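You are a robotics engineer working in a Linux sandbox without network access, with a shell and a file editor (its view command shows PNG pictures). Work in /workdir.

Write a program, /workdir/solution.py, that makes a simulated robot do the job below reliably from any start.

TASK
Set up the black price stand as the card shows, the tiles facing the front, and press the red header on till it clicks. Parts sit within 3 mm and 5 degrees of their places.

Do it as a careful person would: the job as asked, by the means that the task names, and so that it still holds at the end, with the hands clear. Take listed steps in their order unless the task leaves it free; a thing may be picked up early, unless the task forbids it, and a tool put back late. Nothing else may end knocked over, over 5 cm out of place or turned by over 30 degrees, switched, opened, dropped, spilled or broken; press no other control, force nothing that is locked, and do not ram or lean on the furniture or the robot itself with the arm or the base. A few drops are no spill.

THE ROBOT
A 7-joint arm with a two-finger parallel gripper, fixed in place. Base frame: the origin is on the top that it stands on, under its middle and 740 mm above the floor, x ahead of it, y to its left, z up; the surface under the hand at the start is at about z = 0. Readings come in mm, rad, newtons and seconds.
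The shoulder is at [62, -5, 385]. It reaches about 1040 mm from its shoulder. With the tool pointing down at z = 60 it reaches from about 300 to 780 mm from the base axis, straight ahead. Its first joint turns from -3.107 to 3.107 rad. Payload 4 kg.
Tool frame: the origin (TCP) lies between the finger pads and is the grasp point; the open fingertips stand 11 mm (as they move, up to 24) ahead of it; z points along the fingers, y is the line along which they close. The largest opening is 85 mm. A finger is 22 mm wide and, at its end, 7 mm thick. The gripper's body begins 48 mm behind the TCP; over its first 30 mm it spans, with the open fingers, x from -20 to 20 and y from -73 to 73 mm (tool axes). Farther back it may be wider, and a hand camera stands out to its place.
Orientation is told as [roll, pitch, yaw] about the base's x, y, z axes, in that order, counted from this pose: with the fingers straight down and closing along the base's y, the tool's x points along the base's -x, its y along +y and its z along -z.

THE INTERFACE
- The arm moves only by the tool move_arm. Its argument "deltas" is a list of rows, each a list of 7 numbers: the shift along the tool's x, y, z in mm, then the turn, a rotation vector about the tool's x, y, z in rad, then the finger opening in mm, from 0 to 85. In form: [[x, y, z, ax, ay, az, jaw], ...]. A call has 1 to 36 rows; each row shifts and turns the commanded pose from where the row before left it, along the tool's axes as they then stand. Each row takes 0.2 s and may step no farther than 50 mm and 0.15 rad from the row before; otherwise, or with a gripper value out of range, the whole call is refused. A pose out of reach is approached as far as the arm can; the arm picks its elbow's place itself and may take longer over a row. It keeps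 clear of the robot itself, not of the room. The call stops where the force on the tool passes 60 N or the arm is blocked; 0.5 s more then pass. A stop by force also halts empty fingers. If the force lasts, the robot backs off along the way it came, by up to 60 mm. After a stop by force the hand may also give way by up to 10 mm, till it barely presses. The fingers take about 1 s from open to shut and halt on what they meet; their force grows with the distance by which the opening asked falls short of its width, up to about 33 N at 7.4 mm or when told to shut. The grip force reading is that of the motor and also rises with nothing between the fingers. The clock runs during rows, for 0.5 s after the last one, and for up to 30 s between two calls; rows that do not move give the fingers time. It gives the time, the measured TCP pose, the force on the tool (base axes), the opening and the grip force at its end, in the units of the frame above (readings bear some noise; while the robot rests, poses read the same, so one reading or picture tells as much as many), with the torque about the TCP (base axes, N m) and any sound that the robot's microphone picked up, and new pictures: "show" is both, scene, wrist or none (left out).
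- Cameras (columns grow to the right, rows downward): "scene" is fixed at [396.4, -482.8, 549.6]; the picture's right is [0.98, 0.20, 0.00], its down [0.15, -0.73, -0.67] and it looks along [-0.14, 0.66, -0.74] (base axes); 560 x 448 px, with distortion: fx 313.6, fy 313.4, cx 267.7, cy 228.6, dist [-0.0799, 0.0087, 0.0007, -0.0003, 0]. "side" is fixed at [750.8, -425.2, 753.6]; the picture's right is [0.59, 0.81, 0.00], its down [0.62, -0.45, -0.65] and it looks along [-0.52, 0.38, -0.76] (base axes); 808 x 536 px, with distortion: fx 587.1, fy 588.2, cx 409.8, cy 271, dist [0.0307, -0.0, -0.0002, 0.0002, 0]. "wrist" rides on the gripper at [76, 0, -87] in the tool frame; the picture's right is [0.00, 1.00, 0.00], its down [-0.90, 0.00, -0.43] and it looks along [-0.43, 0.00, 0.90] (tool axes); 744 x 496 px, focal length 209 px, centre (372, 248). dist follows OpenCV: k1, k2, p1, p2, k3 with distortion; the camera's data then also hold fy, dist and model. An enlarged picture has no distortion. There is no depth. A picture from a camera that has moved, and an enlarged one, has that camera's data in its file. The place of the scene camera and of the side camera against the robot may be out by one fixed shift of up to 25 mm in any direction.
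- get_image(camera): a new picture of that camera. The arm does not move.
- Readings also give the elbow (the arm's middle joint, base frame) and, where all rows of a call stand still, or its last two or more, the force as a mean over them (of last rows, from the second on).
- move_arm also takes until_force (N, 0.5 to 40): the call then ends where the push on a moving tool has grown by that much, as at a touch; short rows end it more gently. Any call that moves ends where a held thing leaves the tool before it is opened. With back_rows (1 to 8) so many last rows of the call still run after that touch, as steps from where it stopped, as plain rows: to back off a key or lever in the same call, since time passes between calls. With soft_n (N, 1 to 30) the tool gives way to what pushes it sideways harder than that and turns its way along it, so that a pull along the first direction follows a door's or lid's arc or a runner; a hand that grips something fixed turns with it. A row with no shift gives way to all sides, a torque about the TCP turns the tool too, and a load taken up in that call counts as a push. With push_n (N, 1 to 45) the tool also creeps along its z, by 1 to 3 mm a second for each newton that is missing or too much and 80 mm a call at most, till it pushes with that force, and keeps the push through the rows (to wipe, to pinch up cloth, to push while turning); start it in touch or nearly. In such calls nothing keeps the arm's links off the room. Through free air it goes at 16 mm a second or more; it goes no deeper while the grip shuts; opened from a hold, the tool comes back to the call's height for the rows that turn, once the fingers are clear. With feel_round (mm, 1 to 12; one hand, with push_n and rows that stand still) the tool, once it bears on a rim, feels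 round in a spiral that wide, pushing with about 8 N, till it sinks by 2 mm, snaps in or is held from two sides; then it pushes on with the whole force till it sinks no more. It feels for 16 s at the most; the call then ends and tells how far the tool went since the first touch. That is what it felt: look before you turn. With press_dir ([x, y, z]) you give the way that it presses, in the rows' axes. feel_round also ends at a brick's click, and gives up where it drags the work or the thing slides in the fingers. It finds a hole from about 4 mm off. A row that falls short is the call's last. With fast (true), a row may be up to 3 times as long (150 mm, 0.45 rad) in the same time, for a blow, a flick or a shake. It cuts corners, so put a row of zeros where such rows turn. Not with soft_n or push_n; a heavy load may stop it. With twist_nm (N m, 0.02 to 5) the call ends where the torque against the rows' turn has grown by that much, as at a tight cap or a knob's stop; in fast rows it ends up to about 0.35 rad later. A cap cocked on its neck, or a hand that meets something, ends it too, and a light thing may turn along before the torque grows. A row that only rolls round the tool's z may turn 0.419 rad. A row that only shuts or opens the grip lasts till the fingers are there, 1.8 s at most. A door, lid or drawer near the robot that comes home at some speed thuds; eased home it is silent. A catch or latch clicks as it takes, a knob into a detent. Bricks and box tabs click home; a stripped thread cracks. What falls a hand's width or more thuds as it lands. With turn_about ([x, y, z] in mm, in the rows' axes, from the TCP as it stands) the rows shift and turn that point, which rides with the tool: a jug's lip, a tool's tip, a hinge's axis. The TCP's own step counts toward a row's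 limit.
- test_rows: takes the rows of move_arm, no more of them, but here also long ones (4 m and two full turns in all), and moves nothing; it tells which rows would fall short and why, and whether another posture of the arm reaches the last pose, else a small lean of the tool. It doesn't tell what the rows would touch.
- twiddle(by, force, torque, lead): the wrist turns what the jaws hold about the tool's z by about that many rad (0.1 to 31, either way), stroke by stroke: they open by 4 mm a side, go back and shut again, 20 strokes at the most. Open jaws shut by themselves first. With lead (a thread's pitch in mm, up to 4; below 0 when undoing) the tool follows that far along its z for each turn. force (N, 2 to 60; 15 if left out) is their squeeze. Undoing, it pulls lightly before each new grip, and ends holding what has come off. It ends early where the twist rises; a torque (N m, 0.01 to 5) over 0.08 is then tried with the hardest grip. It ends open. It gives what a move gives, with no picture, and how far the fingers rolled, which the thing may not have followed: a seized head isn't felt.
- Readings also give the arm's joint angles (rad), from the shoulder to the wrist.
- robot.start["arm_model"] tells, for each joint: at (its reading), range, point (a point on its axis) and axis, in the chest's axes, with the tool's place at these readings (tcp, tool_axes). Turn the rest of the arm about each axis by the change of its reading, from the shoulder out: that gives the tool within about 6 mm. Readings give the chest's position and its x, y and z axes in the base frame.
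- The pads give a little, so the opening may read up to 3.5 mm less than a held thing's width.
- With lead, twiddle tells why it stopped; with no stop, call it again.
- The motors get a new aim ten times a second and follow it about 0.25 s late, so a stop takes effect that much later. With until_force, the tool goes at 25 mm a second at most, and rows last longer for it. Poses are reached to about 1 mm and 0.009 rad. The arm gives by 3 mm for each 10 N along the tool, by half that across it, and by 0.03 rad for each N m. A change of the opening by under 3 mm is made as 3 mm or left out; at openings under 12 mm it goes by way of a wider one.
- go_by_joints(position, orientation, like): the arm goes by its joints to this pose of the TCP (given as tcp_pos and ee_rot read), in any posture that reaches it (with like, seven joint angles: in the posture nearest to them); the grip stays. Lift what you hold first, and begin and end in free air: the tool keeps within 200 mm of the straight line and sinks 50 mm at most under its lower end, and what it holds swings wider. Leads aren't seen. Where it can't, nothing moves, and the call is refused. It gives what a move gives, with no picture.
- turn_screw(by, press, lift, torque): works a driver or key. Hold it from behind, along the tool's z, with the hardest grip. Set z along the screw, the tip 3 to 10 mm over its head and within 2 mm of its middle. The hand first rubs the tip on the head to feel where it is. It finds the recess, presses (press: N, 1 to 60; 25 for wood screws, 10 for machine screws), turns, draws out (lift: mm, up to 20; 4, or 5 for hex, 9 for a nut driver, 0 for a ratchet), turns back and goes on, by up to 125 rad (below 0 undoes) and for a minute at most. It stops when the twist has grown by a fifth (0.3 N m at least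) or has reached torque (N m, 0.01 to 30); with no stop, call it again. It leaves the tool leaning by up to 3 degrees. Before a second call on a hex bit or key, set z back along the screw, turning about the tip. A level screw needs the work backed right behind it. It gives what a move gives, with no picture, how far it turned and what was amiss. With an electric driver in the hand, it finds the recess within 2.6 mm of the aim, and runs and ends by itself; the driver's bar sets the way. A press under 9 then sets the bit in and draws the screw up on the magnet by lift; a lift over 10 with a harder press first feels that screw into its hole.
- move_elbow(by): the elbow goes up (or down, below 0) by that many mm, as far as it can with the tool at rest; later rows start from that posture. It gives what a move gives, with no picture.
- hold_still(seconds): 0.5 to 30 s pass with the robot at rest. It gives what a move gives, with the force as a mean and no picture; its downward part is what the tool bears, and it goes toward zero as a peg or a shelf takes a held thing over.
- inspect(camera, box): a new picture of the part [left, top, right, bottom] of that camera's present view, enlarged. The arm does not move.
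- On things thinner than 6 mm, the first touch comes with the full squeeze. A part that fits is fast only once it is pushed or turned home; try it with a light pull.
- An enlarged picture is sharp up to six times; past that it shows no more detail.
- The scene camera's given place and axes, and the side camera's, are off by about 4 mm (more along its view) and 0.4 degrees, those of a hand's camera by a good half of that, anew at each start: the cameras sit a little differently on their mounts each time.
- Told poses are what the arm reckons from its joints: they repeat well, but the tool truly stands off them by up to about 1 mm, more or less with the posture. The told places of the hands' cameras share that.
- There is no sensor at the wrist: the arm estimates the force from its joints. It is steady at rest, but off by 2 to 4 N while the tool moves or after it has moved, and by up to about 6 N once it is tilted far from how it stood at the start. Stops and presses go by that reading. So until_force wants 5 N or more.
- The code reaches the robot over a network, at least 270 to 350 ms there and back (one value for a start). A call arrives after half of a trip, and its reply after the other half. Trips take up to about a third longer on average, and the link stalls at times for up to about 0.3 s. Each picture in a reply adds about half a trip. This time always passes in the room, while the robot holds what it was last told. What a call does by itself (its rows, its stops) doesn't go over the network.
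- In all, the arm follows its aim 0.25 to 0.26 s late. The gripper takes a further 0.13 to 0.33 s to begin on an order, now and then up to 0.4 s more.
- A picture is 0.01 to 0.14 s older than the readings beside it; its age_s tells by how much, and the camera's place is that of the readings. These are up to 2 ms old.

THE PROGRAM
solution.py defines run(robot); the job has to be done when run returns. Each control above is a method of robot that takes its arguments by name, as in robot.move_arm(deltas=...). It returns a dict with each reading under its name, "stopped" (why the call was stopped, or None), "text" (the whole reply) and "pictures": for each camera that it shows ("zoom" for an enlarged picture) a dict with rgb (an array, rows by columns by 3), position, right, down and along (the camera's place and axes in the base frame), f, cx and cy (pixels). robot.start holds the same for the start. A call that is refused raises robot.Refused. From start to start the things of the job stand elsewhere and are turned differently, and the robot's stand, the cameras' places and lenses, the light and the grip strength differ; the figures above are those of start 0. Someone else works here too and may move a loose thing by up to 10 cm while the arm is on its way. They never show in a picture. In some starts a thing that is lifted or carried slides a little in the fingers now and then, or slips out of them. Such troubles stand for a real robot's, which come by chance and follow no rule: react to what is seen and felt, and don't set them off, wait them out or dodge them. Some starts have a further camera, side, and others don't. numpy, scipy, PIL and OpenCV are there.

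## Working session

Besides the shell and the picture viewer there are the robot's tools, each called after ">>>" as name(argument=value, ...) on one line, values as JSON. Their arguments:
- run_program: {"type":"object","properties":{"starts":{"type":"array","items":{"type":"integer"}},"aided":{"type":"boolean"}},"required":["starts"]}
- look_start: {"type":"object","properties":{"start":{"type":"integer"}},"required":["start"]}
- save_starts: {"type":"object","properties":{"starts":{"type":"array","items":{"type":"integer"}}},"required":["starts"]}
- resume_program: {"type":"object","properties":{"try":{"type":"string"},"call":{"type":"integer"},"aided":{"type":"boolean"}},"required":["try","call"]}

Start 0 reads:
time: 0.0
tcp_pos: [536.9, -85.7, 308.2]
ee_rot: [0.0, 0.0, 0.0]
force: [0.0, 0.0, 0.0]
wrist_torque: [0.0, 0.0, 0.0]
gripper_width: 85.2
grasp_force: 0.1
joint angles: [0.367, 0.614, 0.906, 1.545, -0.501, 1.23, -2.522]
elbow: [293.0, 80.9, 726.1]
chest position: [0.1, -0.0, 384.8]
chest axes: [[1.0, 0.0, 0.0], [0.0, 1.0, 0.0], [0.0, 0.0, 1.0]]
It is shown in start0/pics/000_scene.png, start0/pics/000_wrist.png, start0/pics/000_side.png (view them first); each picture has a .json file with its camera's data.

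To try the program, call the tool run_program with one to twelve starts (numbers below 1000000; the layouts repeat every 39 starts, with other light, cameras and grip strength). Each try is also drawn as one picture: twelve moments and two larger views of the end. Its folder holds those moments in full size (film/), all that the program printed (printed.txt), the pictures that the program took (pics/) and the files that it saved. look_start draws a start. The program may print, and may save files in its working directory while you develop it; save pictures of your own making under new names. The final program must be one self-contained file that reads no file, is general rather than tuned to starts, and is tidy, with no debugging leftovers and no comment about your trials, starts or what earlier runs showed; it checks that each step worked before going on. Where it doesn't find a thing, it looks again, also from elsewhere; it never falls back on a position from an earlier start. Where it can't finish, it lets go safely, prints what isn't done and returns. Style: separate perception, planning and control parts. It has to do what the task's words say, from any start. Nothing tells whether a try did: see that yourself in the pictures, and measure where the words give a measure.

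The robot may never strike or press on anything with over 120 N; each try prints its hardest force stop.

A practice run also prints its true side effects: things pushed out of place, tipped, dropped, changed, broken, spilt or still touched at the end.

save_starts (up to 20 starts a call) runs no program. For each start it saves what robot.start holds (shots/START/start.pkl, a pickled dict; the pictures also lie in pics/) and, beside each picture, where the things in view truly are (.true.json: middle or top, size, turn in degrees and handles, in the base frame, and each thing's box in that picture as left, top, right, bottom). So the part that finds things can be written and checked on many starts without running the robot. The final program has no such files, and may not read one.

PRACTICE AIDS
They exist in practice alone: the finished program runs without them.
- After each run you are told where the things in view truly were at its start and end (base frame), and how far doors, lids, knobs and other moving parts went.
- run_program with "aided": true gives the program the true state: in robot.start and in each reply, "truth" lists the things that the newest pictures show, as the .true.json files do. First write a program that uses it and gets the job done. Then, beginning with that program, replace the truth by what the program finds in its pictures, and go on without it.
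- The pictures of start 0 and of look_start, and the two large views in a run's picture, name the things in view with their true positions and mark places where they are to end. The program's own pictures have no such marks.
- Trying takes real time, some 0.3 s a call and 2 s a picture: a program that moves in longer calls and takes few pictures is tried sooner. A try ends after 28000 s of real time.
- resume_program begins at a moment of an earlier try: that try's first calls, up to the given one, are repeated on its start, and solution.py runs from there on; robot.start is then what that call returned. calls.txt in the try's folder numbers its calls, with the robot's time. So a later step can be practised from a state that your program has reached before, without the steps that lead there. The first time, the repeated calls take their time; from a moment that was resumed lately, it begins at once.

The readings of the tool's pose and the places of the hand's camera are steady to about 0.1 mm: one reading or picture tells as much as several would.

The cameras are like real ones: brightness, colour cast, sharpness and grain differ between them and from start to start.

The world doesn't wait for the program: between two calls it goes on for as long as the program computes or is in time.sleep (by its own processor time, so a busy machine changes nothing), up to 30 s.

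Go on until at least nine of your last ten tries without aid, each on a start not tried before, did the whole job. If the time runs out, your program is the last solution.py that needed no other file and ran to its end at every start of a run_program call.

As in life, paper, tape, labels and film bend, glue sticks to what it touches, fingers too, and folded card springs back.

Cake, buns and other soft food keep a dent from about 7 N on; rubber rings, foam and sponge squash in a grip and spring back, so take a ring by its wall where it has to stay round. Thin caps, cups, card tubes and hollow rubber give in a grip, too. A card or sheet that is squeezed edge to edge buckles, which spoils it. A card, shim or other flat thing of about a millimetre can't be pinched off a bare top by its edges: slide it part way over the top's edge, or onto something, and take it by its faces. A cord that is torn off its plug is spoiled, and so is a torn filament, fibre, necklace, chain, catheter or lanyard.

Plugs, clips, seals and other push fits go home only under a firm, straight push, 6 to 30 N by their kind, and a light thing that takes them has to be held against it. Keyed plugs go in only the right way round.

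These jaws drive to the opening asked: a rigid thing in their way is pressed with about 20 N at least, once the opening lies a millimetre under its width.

```bash
cd /workdir; ls -laR . | head -50; cat start0/pics/*.json
```

```text
.:
total 16
drwxr-xr-x  4 agent agent 4096 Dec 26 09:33 .
drwxr-xr-x 22 root  root  4096 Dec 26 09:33 ..
drwxr-xr-x  2 agent agent 4096 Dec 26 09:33 pics
drwxr-xr-x  3 agent agent 4096 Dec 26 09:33 start0

./pics:
total 8
drwxr-xr-x 2 agent agent 4096 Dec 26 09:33 .
drwxr-xr-x 4 agent agent 4096 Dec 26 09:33 ..

./start0:
total 12
drwxr-xr-x 3 agent agent 4096 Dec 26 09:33 .
drwxr-xr-x 4 agent agent 4096 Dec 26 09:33 ..
drwxr-xr-x 2 agent agent 4096 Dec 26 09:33 pics

./start0/pics:
total 1416
drwxr-xr-x 2 agent agent   4096 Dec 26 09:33 .
drwxr-xr-x 3 agent agent   4096 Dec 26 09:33 ..
-rw-r--r-- 1 agent agent    272 Jan  1  1970 000_scene.json
-rw-r--r-- 1 agent agent 353246 Jan  1  1970 000_scene.png
-rw-r--r-- 1 agent agent    269 Jan  1  1970 000_side.json
-rw-r--r-- 1 agent agent 532992 Jan  1  1970 000_side.png
-rw-r--r-- 1 agent agent    194 Jan  1  1970 000_wrist.json
-rw-r--r-- 1 agent agent 536261 Jan  1  1970 000_wrist.png
{"position": [396.4, -482.8, 549.6], "right": [0.979, 0.2039, 0.0], "down": [0.1512, -0.7258, -0.6711], "along": [-0.1369, 0.657, -0.7414], "f": 313.6, "cx": 267.7, "cy": 228.6, "fy": 313.4, "dist": [-0.0799, 0.0087, 0.0007, -0.0003, 0], "model": "radial", "age_s": 0.072}{"position": [750.8, -425.2, 753.6], "right": [0.5894, 0.8079, 0.0], "down": [0.6164, -0.4497, -0.6464], "along": [-0.5222, 0.381, -0.763], "f": 587.1, "cx": 409.8, "cy": 271.0, "fy": 588.2, "dist": [0.0307, -0.0, -0.0002, 0.0002, 0], "model": "radial", "age_s": 0.095}{"position": [461.2, -85.4, 395.5], "right": [0.0008, 1.0, -0.0009], "down":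 [0.9035, -0.0003, 0.4285], "along": [0.4285, -0.0012, -0.9035], "f": 209.3, "cx": 372.0, "cy": 248.0, "age_s": 0.045}
```

View /workdir/start0/pics/000_scene.png

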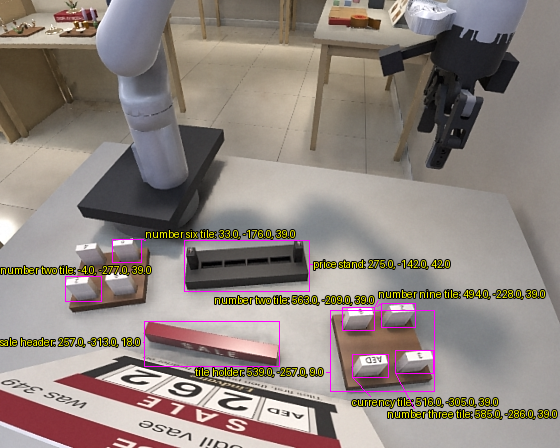

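View /workdir/start0/pics/000_wrist.png

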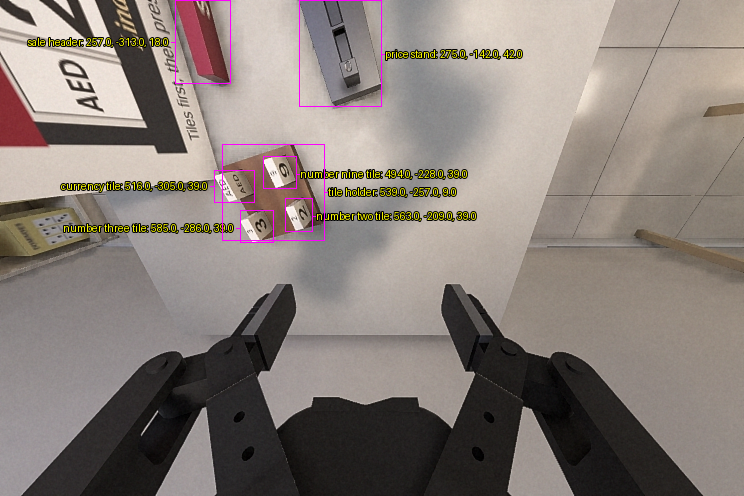

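View /workdir/start0/pics/000_side.png

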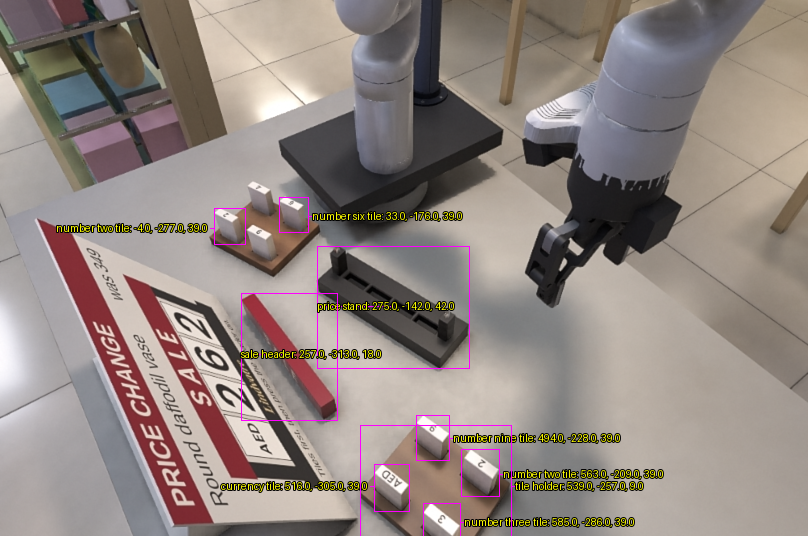

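>>> save_starts(starts=[0,1,2,3,4,5,6,7,8,9,10,11,12,13,14,15,16,17,18,19])

```text
shots/0: start.pkl, pics/000_scene.true.json, pics/000_wrist.true.json, pics/000_side.true.json
shots/1: start.pkl, pics/000_scene.true.json, pics/000_wrist.true.json, pics/000_side.true.json
shots/2: start.pkl, pics/000_scene.true.json, pics/000_wrist.true.json, pics/000_side.true.json
shots/3: start.pkl, pics/000_scene.true.json, pics/000_wrist.true.json, pics/000_side.true.json
shots/4: start.pkl, pics/000_scene.true.json, pics/000_wrist.true.json, pics/000_side.true.json
shots/5: start.pkl, pics/000_scene.true.json, pics/000_wrist.true.json, pics/000_side.true.json
shots/6: start.pkl, pics/000_scene.true.json, pics/000_wrist.true.json, pics/000_side.true.json
shots/7: start.pkl, pics/000_scene.true.json, pics/000_wrist.true.json, pics/000_side.true.json
shots/8: start.pkl, pics/000_scene.true.json, pics/000_wrist.true.json, pics/000_side.true.json
shots/9: start.pkl, pics/000_scene.true.json, pics/000_wrist.true.json, pics/000_side.true.json
shots/10: start.pkl, pics/000_scene.true.json, pics/000_wrist.true.json, pics/000_side.true.json
shots/11: start.pkl, pics/000_scene.true.json, pics/000_wrist.true.json, pics/000_side.true.json
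shots/12: start.pkl, pics/000_scene.true.json, pics/000_wrist.true.json, pics/000_side.true.json
shots/13: start.pkl, pics/000_scene.true.json, pics/000_wrist.true.json, pics/000_side.true.json
shots/14: start.pkl, pics/000_scene.true.json, pics/000_wrist.true.json, pics/000_side.true.json
shots/15: start.pkl, pics/000_scene.true.json, pics/000_wrist.true.json, pics/000_side.true.json
shots/16: start.pkl, pics/000_scene.true.json, pics/000_wrist.true.json, pics/000_side.true.json
shots/17: start.pkl, pics/000_scene.true.json, pics/000_wrist.true.json, pics/000_side.true.json
shots/18: start.pkl, pics/000_scene.true.json, pics/000_wrist.true.json, pics/000_side.true.json
shots/19: start.pkl, pics/000_scene.true.json, pics/000_wrist.true.json, pics/000_side.true.json
```

>>> look_start(start=1)

```text
time: 0.0
tcp_pos: [541.6, -44.8, 292.6]
ee_rot: [0.0, 0.0, 0.002]
force: [0.0, 0.0, 0.0]
wrist_torque: [0.0, 0.0, 0.0]
gripper_width: 85.1
grasp_force: 0.1
joint angles: [0.387, 0.597, 0.782, 1.573, -0.447, 1.161, -2.653]
elbow: [285.0, 84.1, 729.9]
chest position: [0.1, 0.1, 384.8]
chest axes: [[1.0, 0.0002, 0.0], [-0.0002, 1.0, 0.0], [0.0, 0.0, 1.0]]
pictures: runs/002_start1/pics/000_scene.png, runs/002_start1/pics/000_wrist.png, runs/002_start1/pics/000_side.png
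```

```bash
nproc; free -g; python3 -V; python3 -c "import cv2,numpy,scipy,PIL;print(cv2.__version__,numpy.__version__,scipy.__version__,PIL.__version__)"; pip list 2>/dev/null | head -80; fc-list | head -30
```

```text
2
               total        used        free      shared  buff/cache   available
Mem:               3           0           3           0           0           3
Swap:              0           0           0
Python 3.13.15
4.12.0 2.3.5 1.16.1 12.3.0bash: fc-list: command not found
```

>>> save_starts(starts=[20,21,22,23,24,25,26,27,28,29,30,31,32,33,34,35,36,37,38])

```text
shots/20: start.pkl, pics/000_scene.true.json, pics/000_wrist.true.json, pics/000_side.true.json
shots/21: start.pkl, pics/000_scene.true.json, pics/000_wrist.true.json, pics/000_side.true.json
shots/22: start.pkl, pics/000_scene.true.json, pics/000_wrist.true.json, pics/000_side.true.json
shots/23: start.pkl, pics/000_scene.true.json, pics/000_wrist.true.json, pics/000_side.true.json
shots/24: start.pkl, pics/000_scene.true.json, pics/000_wrist.true.json, pics/000_side.true.json
shots/25: start.pkl, pics/000_scene.true.json, pics/000_wrist.true.json, pics/000_side.true.json
shots/26: start.pkl, pics/000_scene.true.json, pics/000_wrist.true.json, pics/000_side.true.json
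shots/27: start.pkl, pics/000_scene.true.json, pics/000_wrist.true.json, pics/000_side.true.json
shots/28: start.pkl, pics/000_scene.true.json, pics/000_wrist.true.json, pics/000_side.true.json
start 29: the simulator could not run this start; take another
shots/30: start.pkl, pics/000_scene.true.json, pics/000_wrist.true.json, pics/000_side.true.json
shots/31: start.pkl, pics/000_scene.true.json, pics/000_wrist.true.json, pics/000_side.true.json
shots/32: start.pkl, pics/000_scene.true.json, pics/000_wrist.true.json, pics/000_side.true.json
shots/33: start.pkl, pics/000_scene.true.json, pics/000_wrist.true.json, pics/000_side.true.json
shots/34: start.pkl, pics/000_scene.true.json, pics/000_wrist.true.json, pics/000_side.true.json
shots/35: start.pkl, pics/000_scene.true.json, pics/000_wrist.true.json, pics/000_side.true.json
shots/36: start.pkl, pics/000_scene.true.json, pics/000_wrist.true.json, pics/000_side.true.json
shots/37: start.pkl, pics/000_scene.true.json, pics/000_wrist.true.json, pics/000_side.true.json
shots/38: start.pkl, pics/000_scene.true.json, pics/000_wrist.true.json, pics/000_side.true.json
```

View /workdir/runs/002_start1/pics/000_scene.png

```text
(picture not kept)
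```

View /workdir/runs/002_start1/pics/000_side.png

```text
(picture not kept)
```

```bash
cd /workdir; mkdir -p tmp; cat > mont.py <<'E'
import sys,cv2,numpy as np,glob,os
def montage(files,cols,out,w=None,labels=None):
    ims=[]
    for i,f in enumerate(files):
        im=cv2.imread(f) if isinstance(f,str) else f
        if im is None: continue
        if w: im=cv2.resize(im,(w,int(im.shape[0]*w/im.shape[1])),interpolation=cv2.INTER_AREA if w<im.shape[1] else cv2.INTER_CUBIC)
        im=im.copy()
        cv2.putText(im,labels[i] if labels else (f if isinstance(f,str) else str(i)),(3,14),0,0.5,(0,255,255),1)
        ims.append(im)
    H=max(i.shape[0] for i in ims);W=max(i.shape[1] for i in ims)
    rows=(len(ims)+cols-1)//cols
    M=np.zeros((rows*H,cols*W,3),np.uint8)
    for k,im in enumerate(ims):
        M[k//cols*H:k//cols*H+im.shape[0],k%cols*W:k%cols*W+im.shape[1]]=im
    cv2.imwrite(out,M)
if __name__=='__main__':
    montage(sys.argv[4:],int(sys.argv[2]),sys.argv[1],int(sys.argv[3]) or None)
E
python3 mont.py tmp/m1.png 4 500 $(for i in $(seq 0 11); do echo shots/$i/pics/000_scene.png; done)
python3 mont.py tmp/m2.png 4 500 $(for i in $(seq 12 23); do echo shots/$i/pics/000_scene.png; done)
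python3 mont.py tmp/m3.png 4 500 $(for i in $(seq 24 38); do echo shots/$i/pics/000_scene.png; done) 2>/dev/null
python3 - <<'E'
import json,glob,pickle
for s in range(39):
    th={}
    for f in glob.glob(f'shots/{s}/pics/*.true.json'):
        for t in json.load(open(f))['things']:
            th[(t['name'],tuple(t['centre']))]=t
    if not th: continue
    d=pickle.load(open(f'shots/{s}/start.pkl','rb'))
    print(s,d['tcp_pos'],d['ee_rot'],d['chest position'],list(d['pictures']))
    print('   '+'; '.join(f"{k[0].replace('number ','').replace(' tile','')} {[int(x) for x in t['centre'][:2]]} {int(t['yaw'])}" for k,t in sorted(th.items())))
E
```

```text
0 [536.9, -85.7, 308.2] [0.0, 0.0, 0.0] [0.1, -0.0, 384.8] ['scene', 'wrist', 'side']
   currency [516, -305] -164; nine [494, -228] -164; six [33, -176] -158; three [585, -286] -164; two [-4, -277] -158; two [563, -209] -164; price stand [275, -142] -163; sale header [257, -313] -178; tile holder [539, -257] -164
1 [541.6, -44.8, 292.6] [0.0, 0.0, 0.002] [0.1, 0.1, 384.8] ['scene', 'wrist', 'side']
   currency [651, 158] -154; nine [289, -202] -143; nine [616, 230] -154; six [241, -138] -143; three [716, 189] -154; two [232, -246] -143; two [681, 261] -154; price change card [664, -124] -138; price stand [433, 48] -140; sale header [533, -14] -148; tile holder [236, -192] -143; tile holder [666, 210] -154
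2 [485.9, 94.4, 355.8] [0.0, 0.0, -0.002] [0.1, -0.0, 384.6] ['scene', 'wrist', 'side']
   currency [616, -197] 152; nine [653, -126] 152; six [194, -203] 169; two [108, -268] 169; two [717, -160] 152; price stand [425, -189] -164; sale header [415, -329] 166
3 [445.7, -298.5, 343.2] [0.0, -0.002, 0.0] [-0.1, 0.1, 384.7] ['scene', 'wrist', 'side']
   currency [520, -331] -145; nine [474, -266] -145; six [97, -159] 173; three [579, -289] -145; two [16, -229] 173; two [533, -224] -145; price change card [298, -527] 173; price stand [291, -268] -159; sale header [250, -380] 180; tile holder [526, -277] -145
4 [299.6, 309.9, 346.4] [0.0, 0.0, 0.0] [-0.2, 0.0, 384.8] ['scene', 'wrist', 'side']
   currency [741, 231] -106; six [292, -36] -116; two [333, -135] -116; two [685, 323] -106; price stand [521, 121] -146; sale header [589, 54] -132
5 [480.0, 235.2, 339.1] [0.0, 0.0, 0.0] [0.0, -0.1, 384.7] ['scene', 'wrist', 'side']
   currency [188, 348] -17; nine [164, 272] -17; six [410, -174] -41; two [95, 293] -17; two [516, -162] -41; price change card [529, 233] -39; price stand [346, 76] -39; sale header [374, 173] -48
6 [544.4, 3.4, 302.1] [0.002, -0.003, 0.0] [-0.1, -0.0, 385.1] ['scene', 'wrist', 'side']
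   currency [665, 323] -135; four [269, -78] -152; nine [370, -115] -152; six [333, -45] -152; two [307, -149] -152; two [659, 431] -135; price change card [744, -6] -136; price stand [483, 124] -118; sale header [569, 23] -132; tile holder [320, -97] -152
7 [291.1, -428.9, 334.6] [0.002, 0.0, 0.0] [-0.1, -0.0, 384.9] ['scene', 'wrist', 'side']
   currency [650, -396] 135; six [491, 57] 145; two [386, 32] 145; two [758, -392] 135; price change card [397, -401] 134; price stand [565, -175] 147; sale header [455, -266] 137
8 [471.5, 63.3, 321.6] [0.0, 0.0, 0.0] [0.1, 0.0, 384.9] ['scene', 'wrist', 'side']
   currency [734, 151] -172; nine [282, 280] 177; nine [723, 231] -172; six [287, 360] 177; three [805, 162] -172; two [210, 284] 177; two [794, 241] -172; price change card [446, 13] 178; price stand [467, 319] -139; sale header [401, 166] -171; tile holder [764, 196] -172
9 [543.5, 7.4, 277.3] [0.0, -0.002, 0.0] [-0.1, -0.1, 384.7] ['scene', 'wrist', 'side']
   currency [692, -279] 113; four [425, 146] 108; nine [372, 53] 108; nine [766, -248] 113; six [448, 77] 108; two [349, 121] 108; two [794, -314] 113; price stand [543, -156] 122; sale header [383, -146] 137; tile holder [398, 99] 108
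10 [467.7, -276.3, 355.4] [0.0, 0.0, 0.0] [-0.0, -0.0, 384.9] ['scene', 'wrist', 'side']
   currency [319, -67] 76; nine [397, -86] 76; six [638, 208] 35; three [302, -137] 76; two [380, -156] 76; two [650, 315] 35; price stand [463, 111] 40; sale header [431, 210] 47; tile holder [349, -111] 76
11 [427.9, -334.9, 336.0] [0.0, 0.0, 0.001] [0.1, -0.0, 384.8] ['scene', 'wrist', 'side']
   currency [579, -185] -141; nine [529, -122] -141; six [65, -175] -172; three [635, -139] -141; two [5, -264] -172; two [585, -77] -141; price change card [210, -433] 172; price stand [268, -155] -173; sale header [272, -245] -176; tile holder [582, -131] -141
12 [540.6, 56.6, 270.2] [0.0, -0.002, -0.002] [0.0, -0.0, 385.0] ['scene', 'wrist', 'side']
   currency [619, -434] -175; six [107, -215] 158; two [10, -263] 158; two [683, -348] -175; price stand [403, -255] -2; sale header [334, -372] 7
13 [467.4, -202.5, 355.4] [0.0, 0.0, 0.0] [0.1, 0.2, 384.8] ['scene', 'wrist', 'side']
   currency [721, 333] -99; four [288, -21] -149; nine [391, -53] -149; six [350, 16] -149; two [329, -90] -149; two [654, 417] -99; price stand [489, 187] -147; sale header [560, 102] 42; tile holder [339, -37] -149
14 [355.6, 411.0, 277.9] [0.0, 0.0, -0.001] [0.0, 0.0, 384.9] ['scene', 'wrist', 'side']
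   currency [731, 275] -160; nine [703, 350] -160; six [405, 40] -125; two [430, -65] -125; two [771, 376] -160; price stand [511, 220] -158; sale header [629, 130] -133
15 [320.7, 387.5, 312.7] [0.0, 0.0, 0.0] [-0.0, -0.0, 384.7] ['scene', 'wrist', 'side']
   currency [596, 329] 179; four [103, 364] 147; nine [120, 258] 147; nine [598, 409] 179; six [163, 325] 147; three [668, 328] 179; two [59, 297] 147; two [670, 407] 179; price stand [381, 316] -3; sale header [345, 189] -152; tile holder [111, 311] 147; tile holder [633, 368] 179
16 [489.8, 169.4, 324.9] [0.0, -0.002, -0.002] [0.2, -0.1, 384.9] ['scene', 'wrist', 'side']
   currency [607, -178] -161; nine [582, -102] -161; six [154, -183] -180; two [83, -263] -180; two [650, -79] -161; price stand [370, -191] -8; sale header [334, -284] 1
17 [189.1, -518.3, 268.0] [-0.002, 0.0, -0.002] [0.0, -0.0, 384.7] ['scene', 'wrist', 'side']
   currency [631, -160] 171; four [104, -188] -169; nine [190, -253] -169; six [174, -175] -169; two [119, -267] -169; two [715, -93] 171; price change card [350, -485] 174; price stand [385, -207] 162; sale header [366, -320] -180; tile holder [147, -221] -169
18 [339.3, 431.9, 286.6] [0.0, 0.0, 0.0] [-0.1, 0.0, 384.8] ['scene', 'wrist', 'side']
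   currency [98, 330] -22; four [647, 231] -35; nine [68, 255] -22; nine [634, 338] -35; six [588, 272] -35; three [31, 357] -22; two [2, 282] -22; two [693, 296] -35; price change card [411, 540] 7; price stand [353, 252] 3; sale header [337, 351] 0; tile holder [50, 306] -22; tile holder [641, 284] -35
19 [471.0, 145.6, 352.5] [0.002, -0.002, -0.002] [0.2, 0.0, 384.8] ['scene', 'wrist', 'side']
   currency [596, -192] 167; nine [614, -114] 167; six [143, -162] -162; two [99, -260] -162; two [684, -130] 167; price stand [343, -174] 179; sale header [406, -247] 0
20 [478.9, 257.4, 356.0] [0.001, 0.0, -0.002] [-0.0, 0.0, 384.8] ['scene', 'wrist', 'side']
   currency [208, 658] -117; four [259, 103] -82; nine [329, 185] -82; six [250, 174] -82; two [169, 758] -117; two [339, 114] -82; price change card [529, 538] -96; price stand [249, 457] -87; sale header [350, 487] -86; tile holder [294, 144] -82
21 [425.2, -316.1, 355.1] [0.0, 0.0, 0.0] [-0.3, -0.2, 384.7] ['scene', 'wrist', 'side']
   currency [612, -292] 171; nine [625, -213] 171; six [104, -230] 151; three [684, -303] 171; two [2, -265] 151; two [696, -224] 171; price change card [375, -457] 178; price stand [335, -161] 175; sale header [431, -287] -14; tile holder [654, -258] 171
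22 [327.5, 433.8, 309.3] [0.002, 0.0, 0.001] [0.1, 0.0, 384.7] ['scene', 'wrist', 'side']
   currency [294, 139] 82; four [319, 680] 121; nine [287, 577] 121; nine [373, 129] 82; six [356, 619] 121; two [250, 639] 121; two [363, 57] 82; price change card [13, 454] 87; price stand [313, 384] 107; sale header [181, 372] 84; tile holder [303, 629] 121
23 [452.7, 278.9, 287.1] [0.0, 0.0, 0.0] [-0.1, -0.1, 384.8] ['scene', 'wrist', 'side']
   currency [310, -43] 64; four [787, 249] 20; nine [382, -78] 64; nine [692, 299] 20; six [720, 224] 20; two [351, -142] 64; two [759, 324] 20; price change card [299, 262] 42; price stand [506, 74] 21; sale header [406, 143] 48; tile holder [740, 274] 20
24 [-7.2, 459.9, 331.8] [0.0, 0.0, 0.0] [-0.1, -0.1, 384.7] ['scene', 'wrist', 'side']
   currency [381, 645] -101; six [259, 245] -108; two [314, 152] -108; two [317, 732] -101; price stand [291, 450] -96; sale header [382, 438] -96
25 [501.2, -210.9, 356.3] [-0.003, 0.0, -0.005] [-0.1, 0.3, 384.9] ['scene', 'wrist', 'side']
   currency [578, -212] 170; nine [591, -134] 170; six [77, -234] -169; three [649, -224] 170; two [22, -326] -169; two [662, -146] 170; price change card [451, -476] 177; price stand [356, -247] -172; sale header [350, -330] 180; tile holder [620, -179] 170
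26 [523.7, 58.8, 256.8] [0.0, -0.002, 0.0] [0.0, 0.2, 384.9] ['scene', 'wrist', 'side']
   currency [456, 203] -150; nine [249, -186] -134; nine [416, 272] -150; six [192, -130] -134; three [518, 239] -150; two [199, -238] -134; two [478, 308] -150; price change card [599, -68] -130; price stand [317, 39] -162; sale header [410, -56] -135; tile holder [467, 256] -150
27 [500.5, -177.9, 304.0] [0.0, -0.002, -0.002] [0.0, 0.0, 384.8] ['scene', 'wrist', 'side']
   currency [516, 235] -132; nine [211, -159] -127; six [147, -111] -127; two [168, -217] -127; two [504, 342] -132; price change card [452, -159] -133; price stand [326, 38] -135; sale header [399, -10] -139
28 [546.8, 114.7, 263.0] [0.002, -0.002, 0.0] [0.0, 0.1, 384.9] ['scene', 'wrist', 'side']
   currency [754, 156] -153; nine [286, 278] -177; nine [718, 228] -153; six [282, 358] -177; three [818, 189] -153; two [214, 275] -177; two [782, 260] -153; price change card [443, 0] 180; price stand [494, 313] 178; sale header [424, 173] 168; tile holder [248, 316] -177; tile holder [768, 208] -153
30 [560.9, -104.5, 268.1] [0.0, 0.0, 0.0] [0.1, 0.2, 384.8] ['scene', 'wrist', 'side']
   currency [334, -95] 16; four [761, 202] 19; nine [357, -172] 16; nine [666, 254] 19; six [692, 178] 19; three [265, -115] 16; two [287, -192] 16; two [735, 278] 19; price stand [460, 55] 39; sale header [319, 81] -125; tile holder [311, -144] 16; tile holder [713, 228] 19
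31 [423.2, 246.1, 318.9] [0.0, 0.0, 0.0] [-0.1, 0.1, 384.8] ['scene', 'wrist', 'side']
   currency [323, 170] 91; nine [403, 172] 91; six [339, 647] 60; three [324, 99] 91; two [306, 750] 60; two [404, 100] 91; price stand [335, 413] 81; sale header [195, 391] -105; tile holder [364, 135] 91
32 [14.0, 459.7, 323.1] [0.0, 0.0, 0.0] [0.0, -0.1, 384.8] ['scene', 'wrist', 'side']
   currency [187, 680] -128; nine [123, 729] -128; six [235, 206] -63; two [168, 786] -128; two [338, 178] -63; price stand [275, 490] -88; sale header [377, 540] -88; tile holder [177, 733] -128
33 [185.9, 387.0, 264.8] [0.0, 0.0, 0.002] [0.1, 0.1, 384.7] ['scene', 'wrist', 'side']
   currency [598, 332] -151; nine [559, 403] -151; six [301, -77] -174; two [238, -164] -174; two [623, 437] -151; price stand [446, 169] -133; sale header [482, 18] 58
34 [282.0, -369.2, 354.9] [0.0, 0.0, -0.002] [-0.0, -0.0, 384.8] ['scene', 'wrist', 'side']
   currency [773, -172] -171; nine [337, -116] -171; six [324, -37] -171; two [265, -127] -171; two [832, -82] -171; price change card [502, -375] -179; price stand [515, -103] 170; sale header [556, -209] 8; tile holder [295, -82] -171
35 [438.2, 333.2, 276.2] [0.0, 0.0, 0.0] [0.2, -0.1, 384.9] ['scene', 'wrist', 'side']
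   currency [763, 185] 177; four [189, 402] -180; nine [261, 323] -180; nine [768, 265] 177; six [261, 403] -180; two [189, 322] -180; two [840, 261] 177; price change card [531, 9] 180; price stand [490, 308] -151; sale header [527, 168] -171; tile holder [225, 362] -180
36 [545.6, -84.7, 348.7] [-0.002, 0.0, 0.0] [0.0, -0.0, 385.0] ['scene', 'wrist', 'side']
   currency [717, -263] -170; nine [277, -246] -180; nine [703, -184] -170; six [277, -166] -180; three [788, -251] -170; two [205, -246] -180; two [774, -172] -170; price stand [468, -181] -159; sale header [429, -343] 160; tile holder [746, -218] -170
37 [539.6, -148.1, 283.5] [0.0, 0.0, 0.0] [-0.2, 0.1, 384.9] ['scene', 'wrist', 'side']
   currency [632, -248] 172; nine [644, -169] 172; six [181, -204] 150; three [703, -258] 172; two [78, -238] 150; two [715, -179] 172; price change card [302, -435] 179; price stand [445, -153] -12; sale header [440, -296] -175; tile holder [673, -214] 172
38 [456.8, -294.4, 352.5] [0.0, 0.0, 0.0] [-0.0, 0.0, 384.8] ['scene', 'wrist', 'side']
   currency [330, -29] 41; nine [383, -89] 41; six [666, 256] 15; three [276, -77] 41; two [329, -137] 41; two [715, 352] 15; price stand [514, 100] 46; sale header [447, 188] 42; tile holder [329, -83] 41
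```

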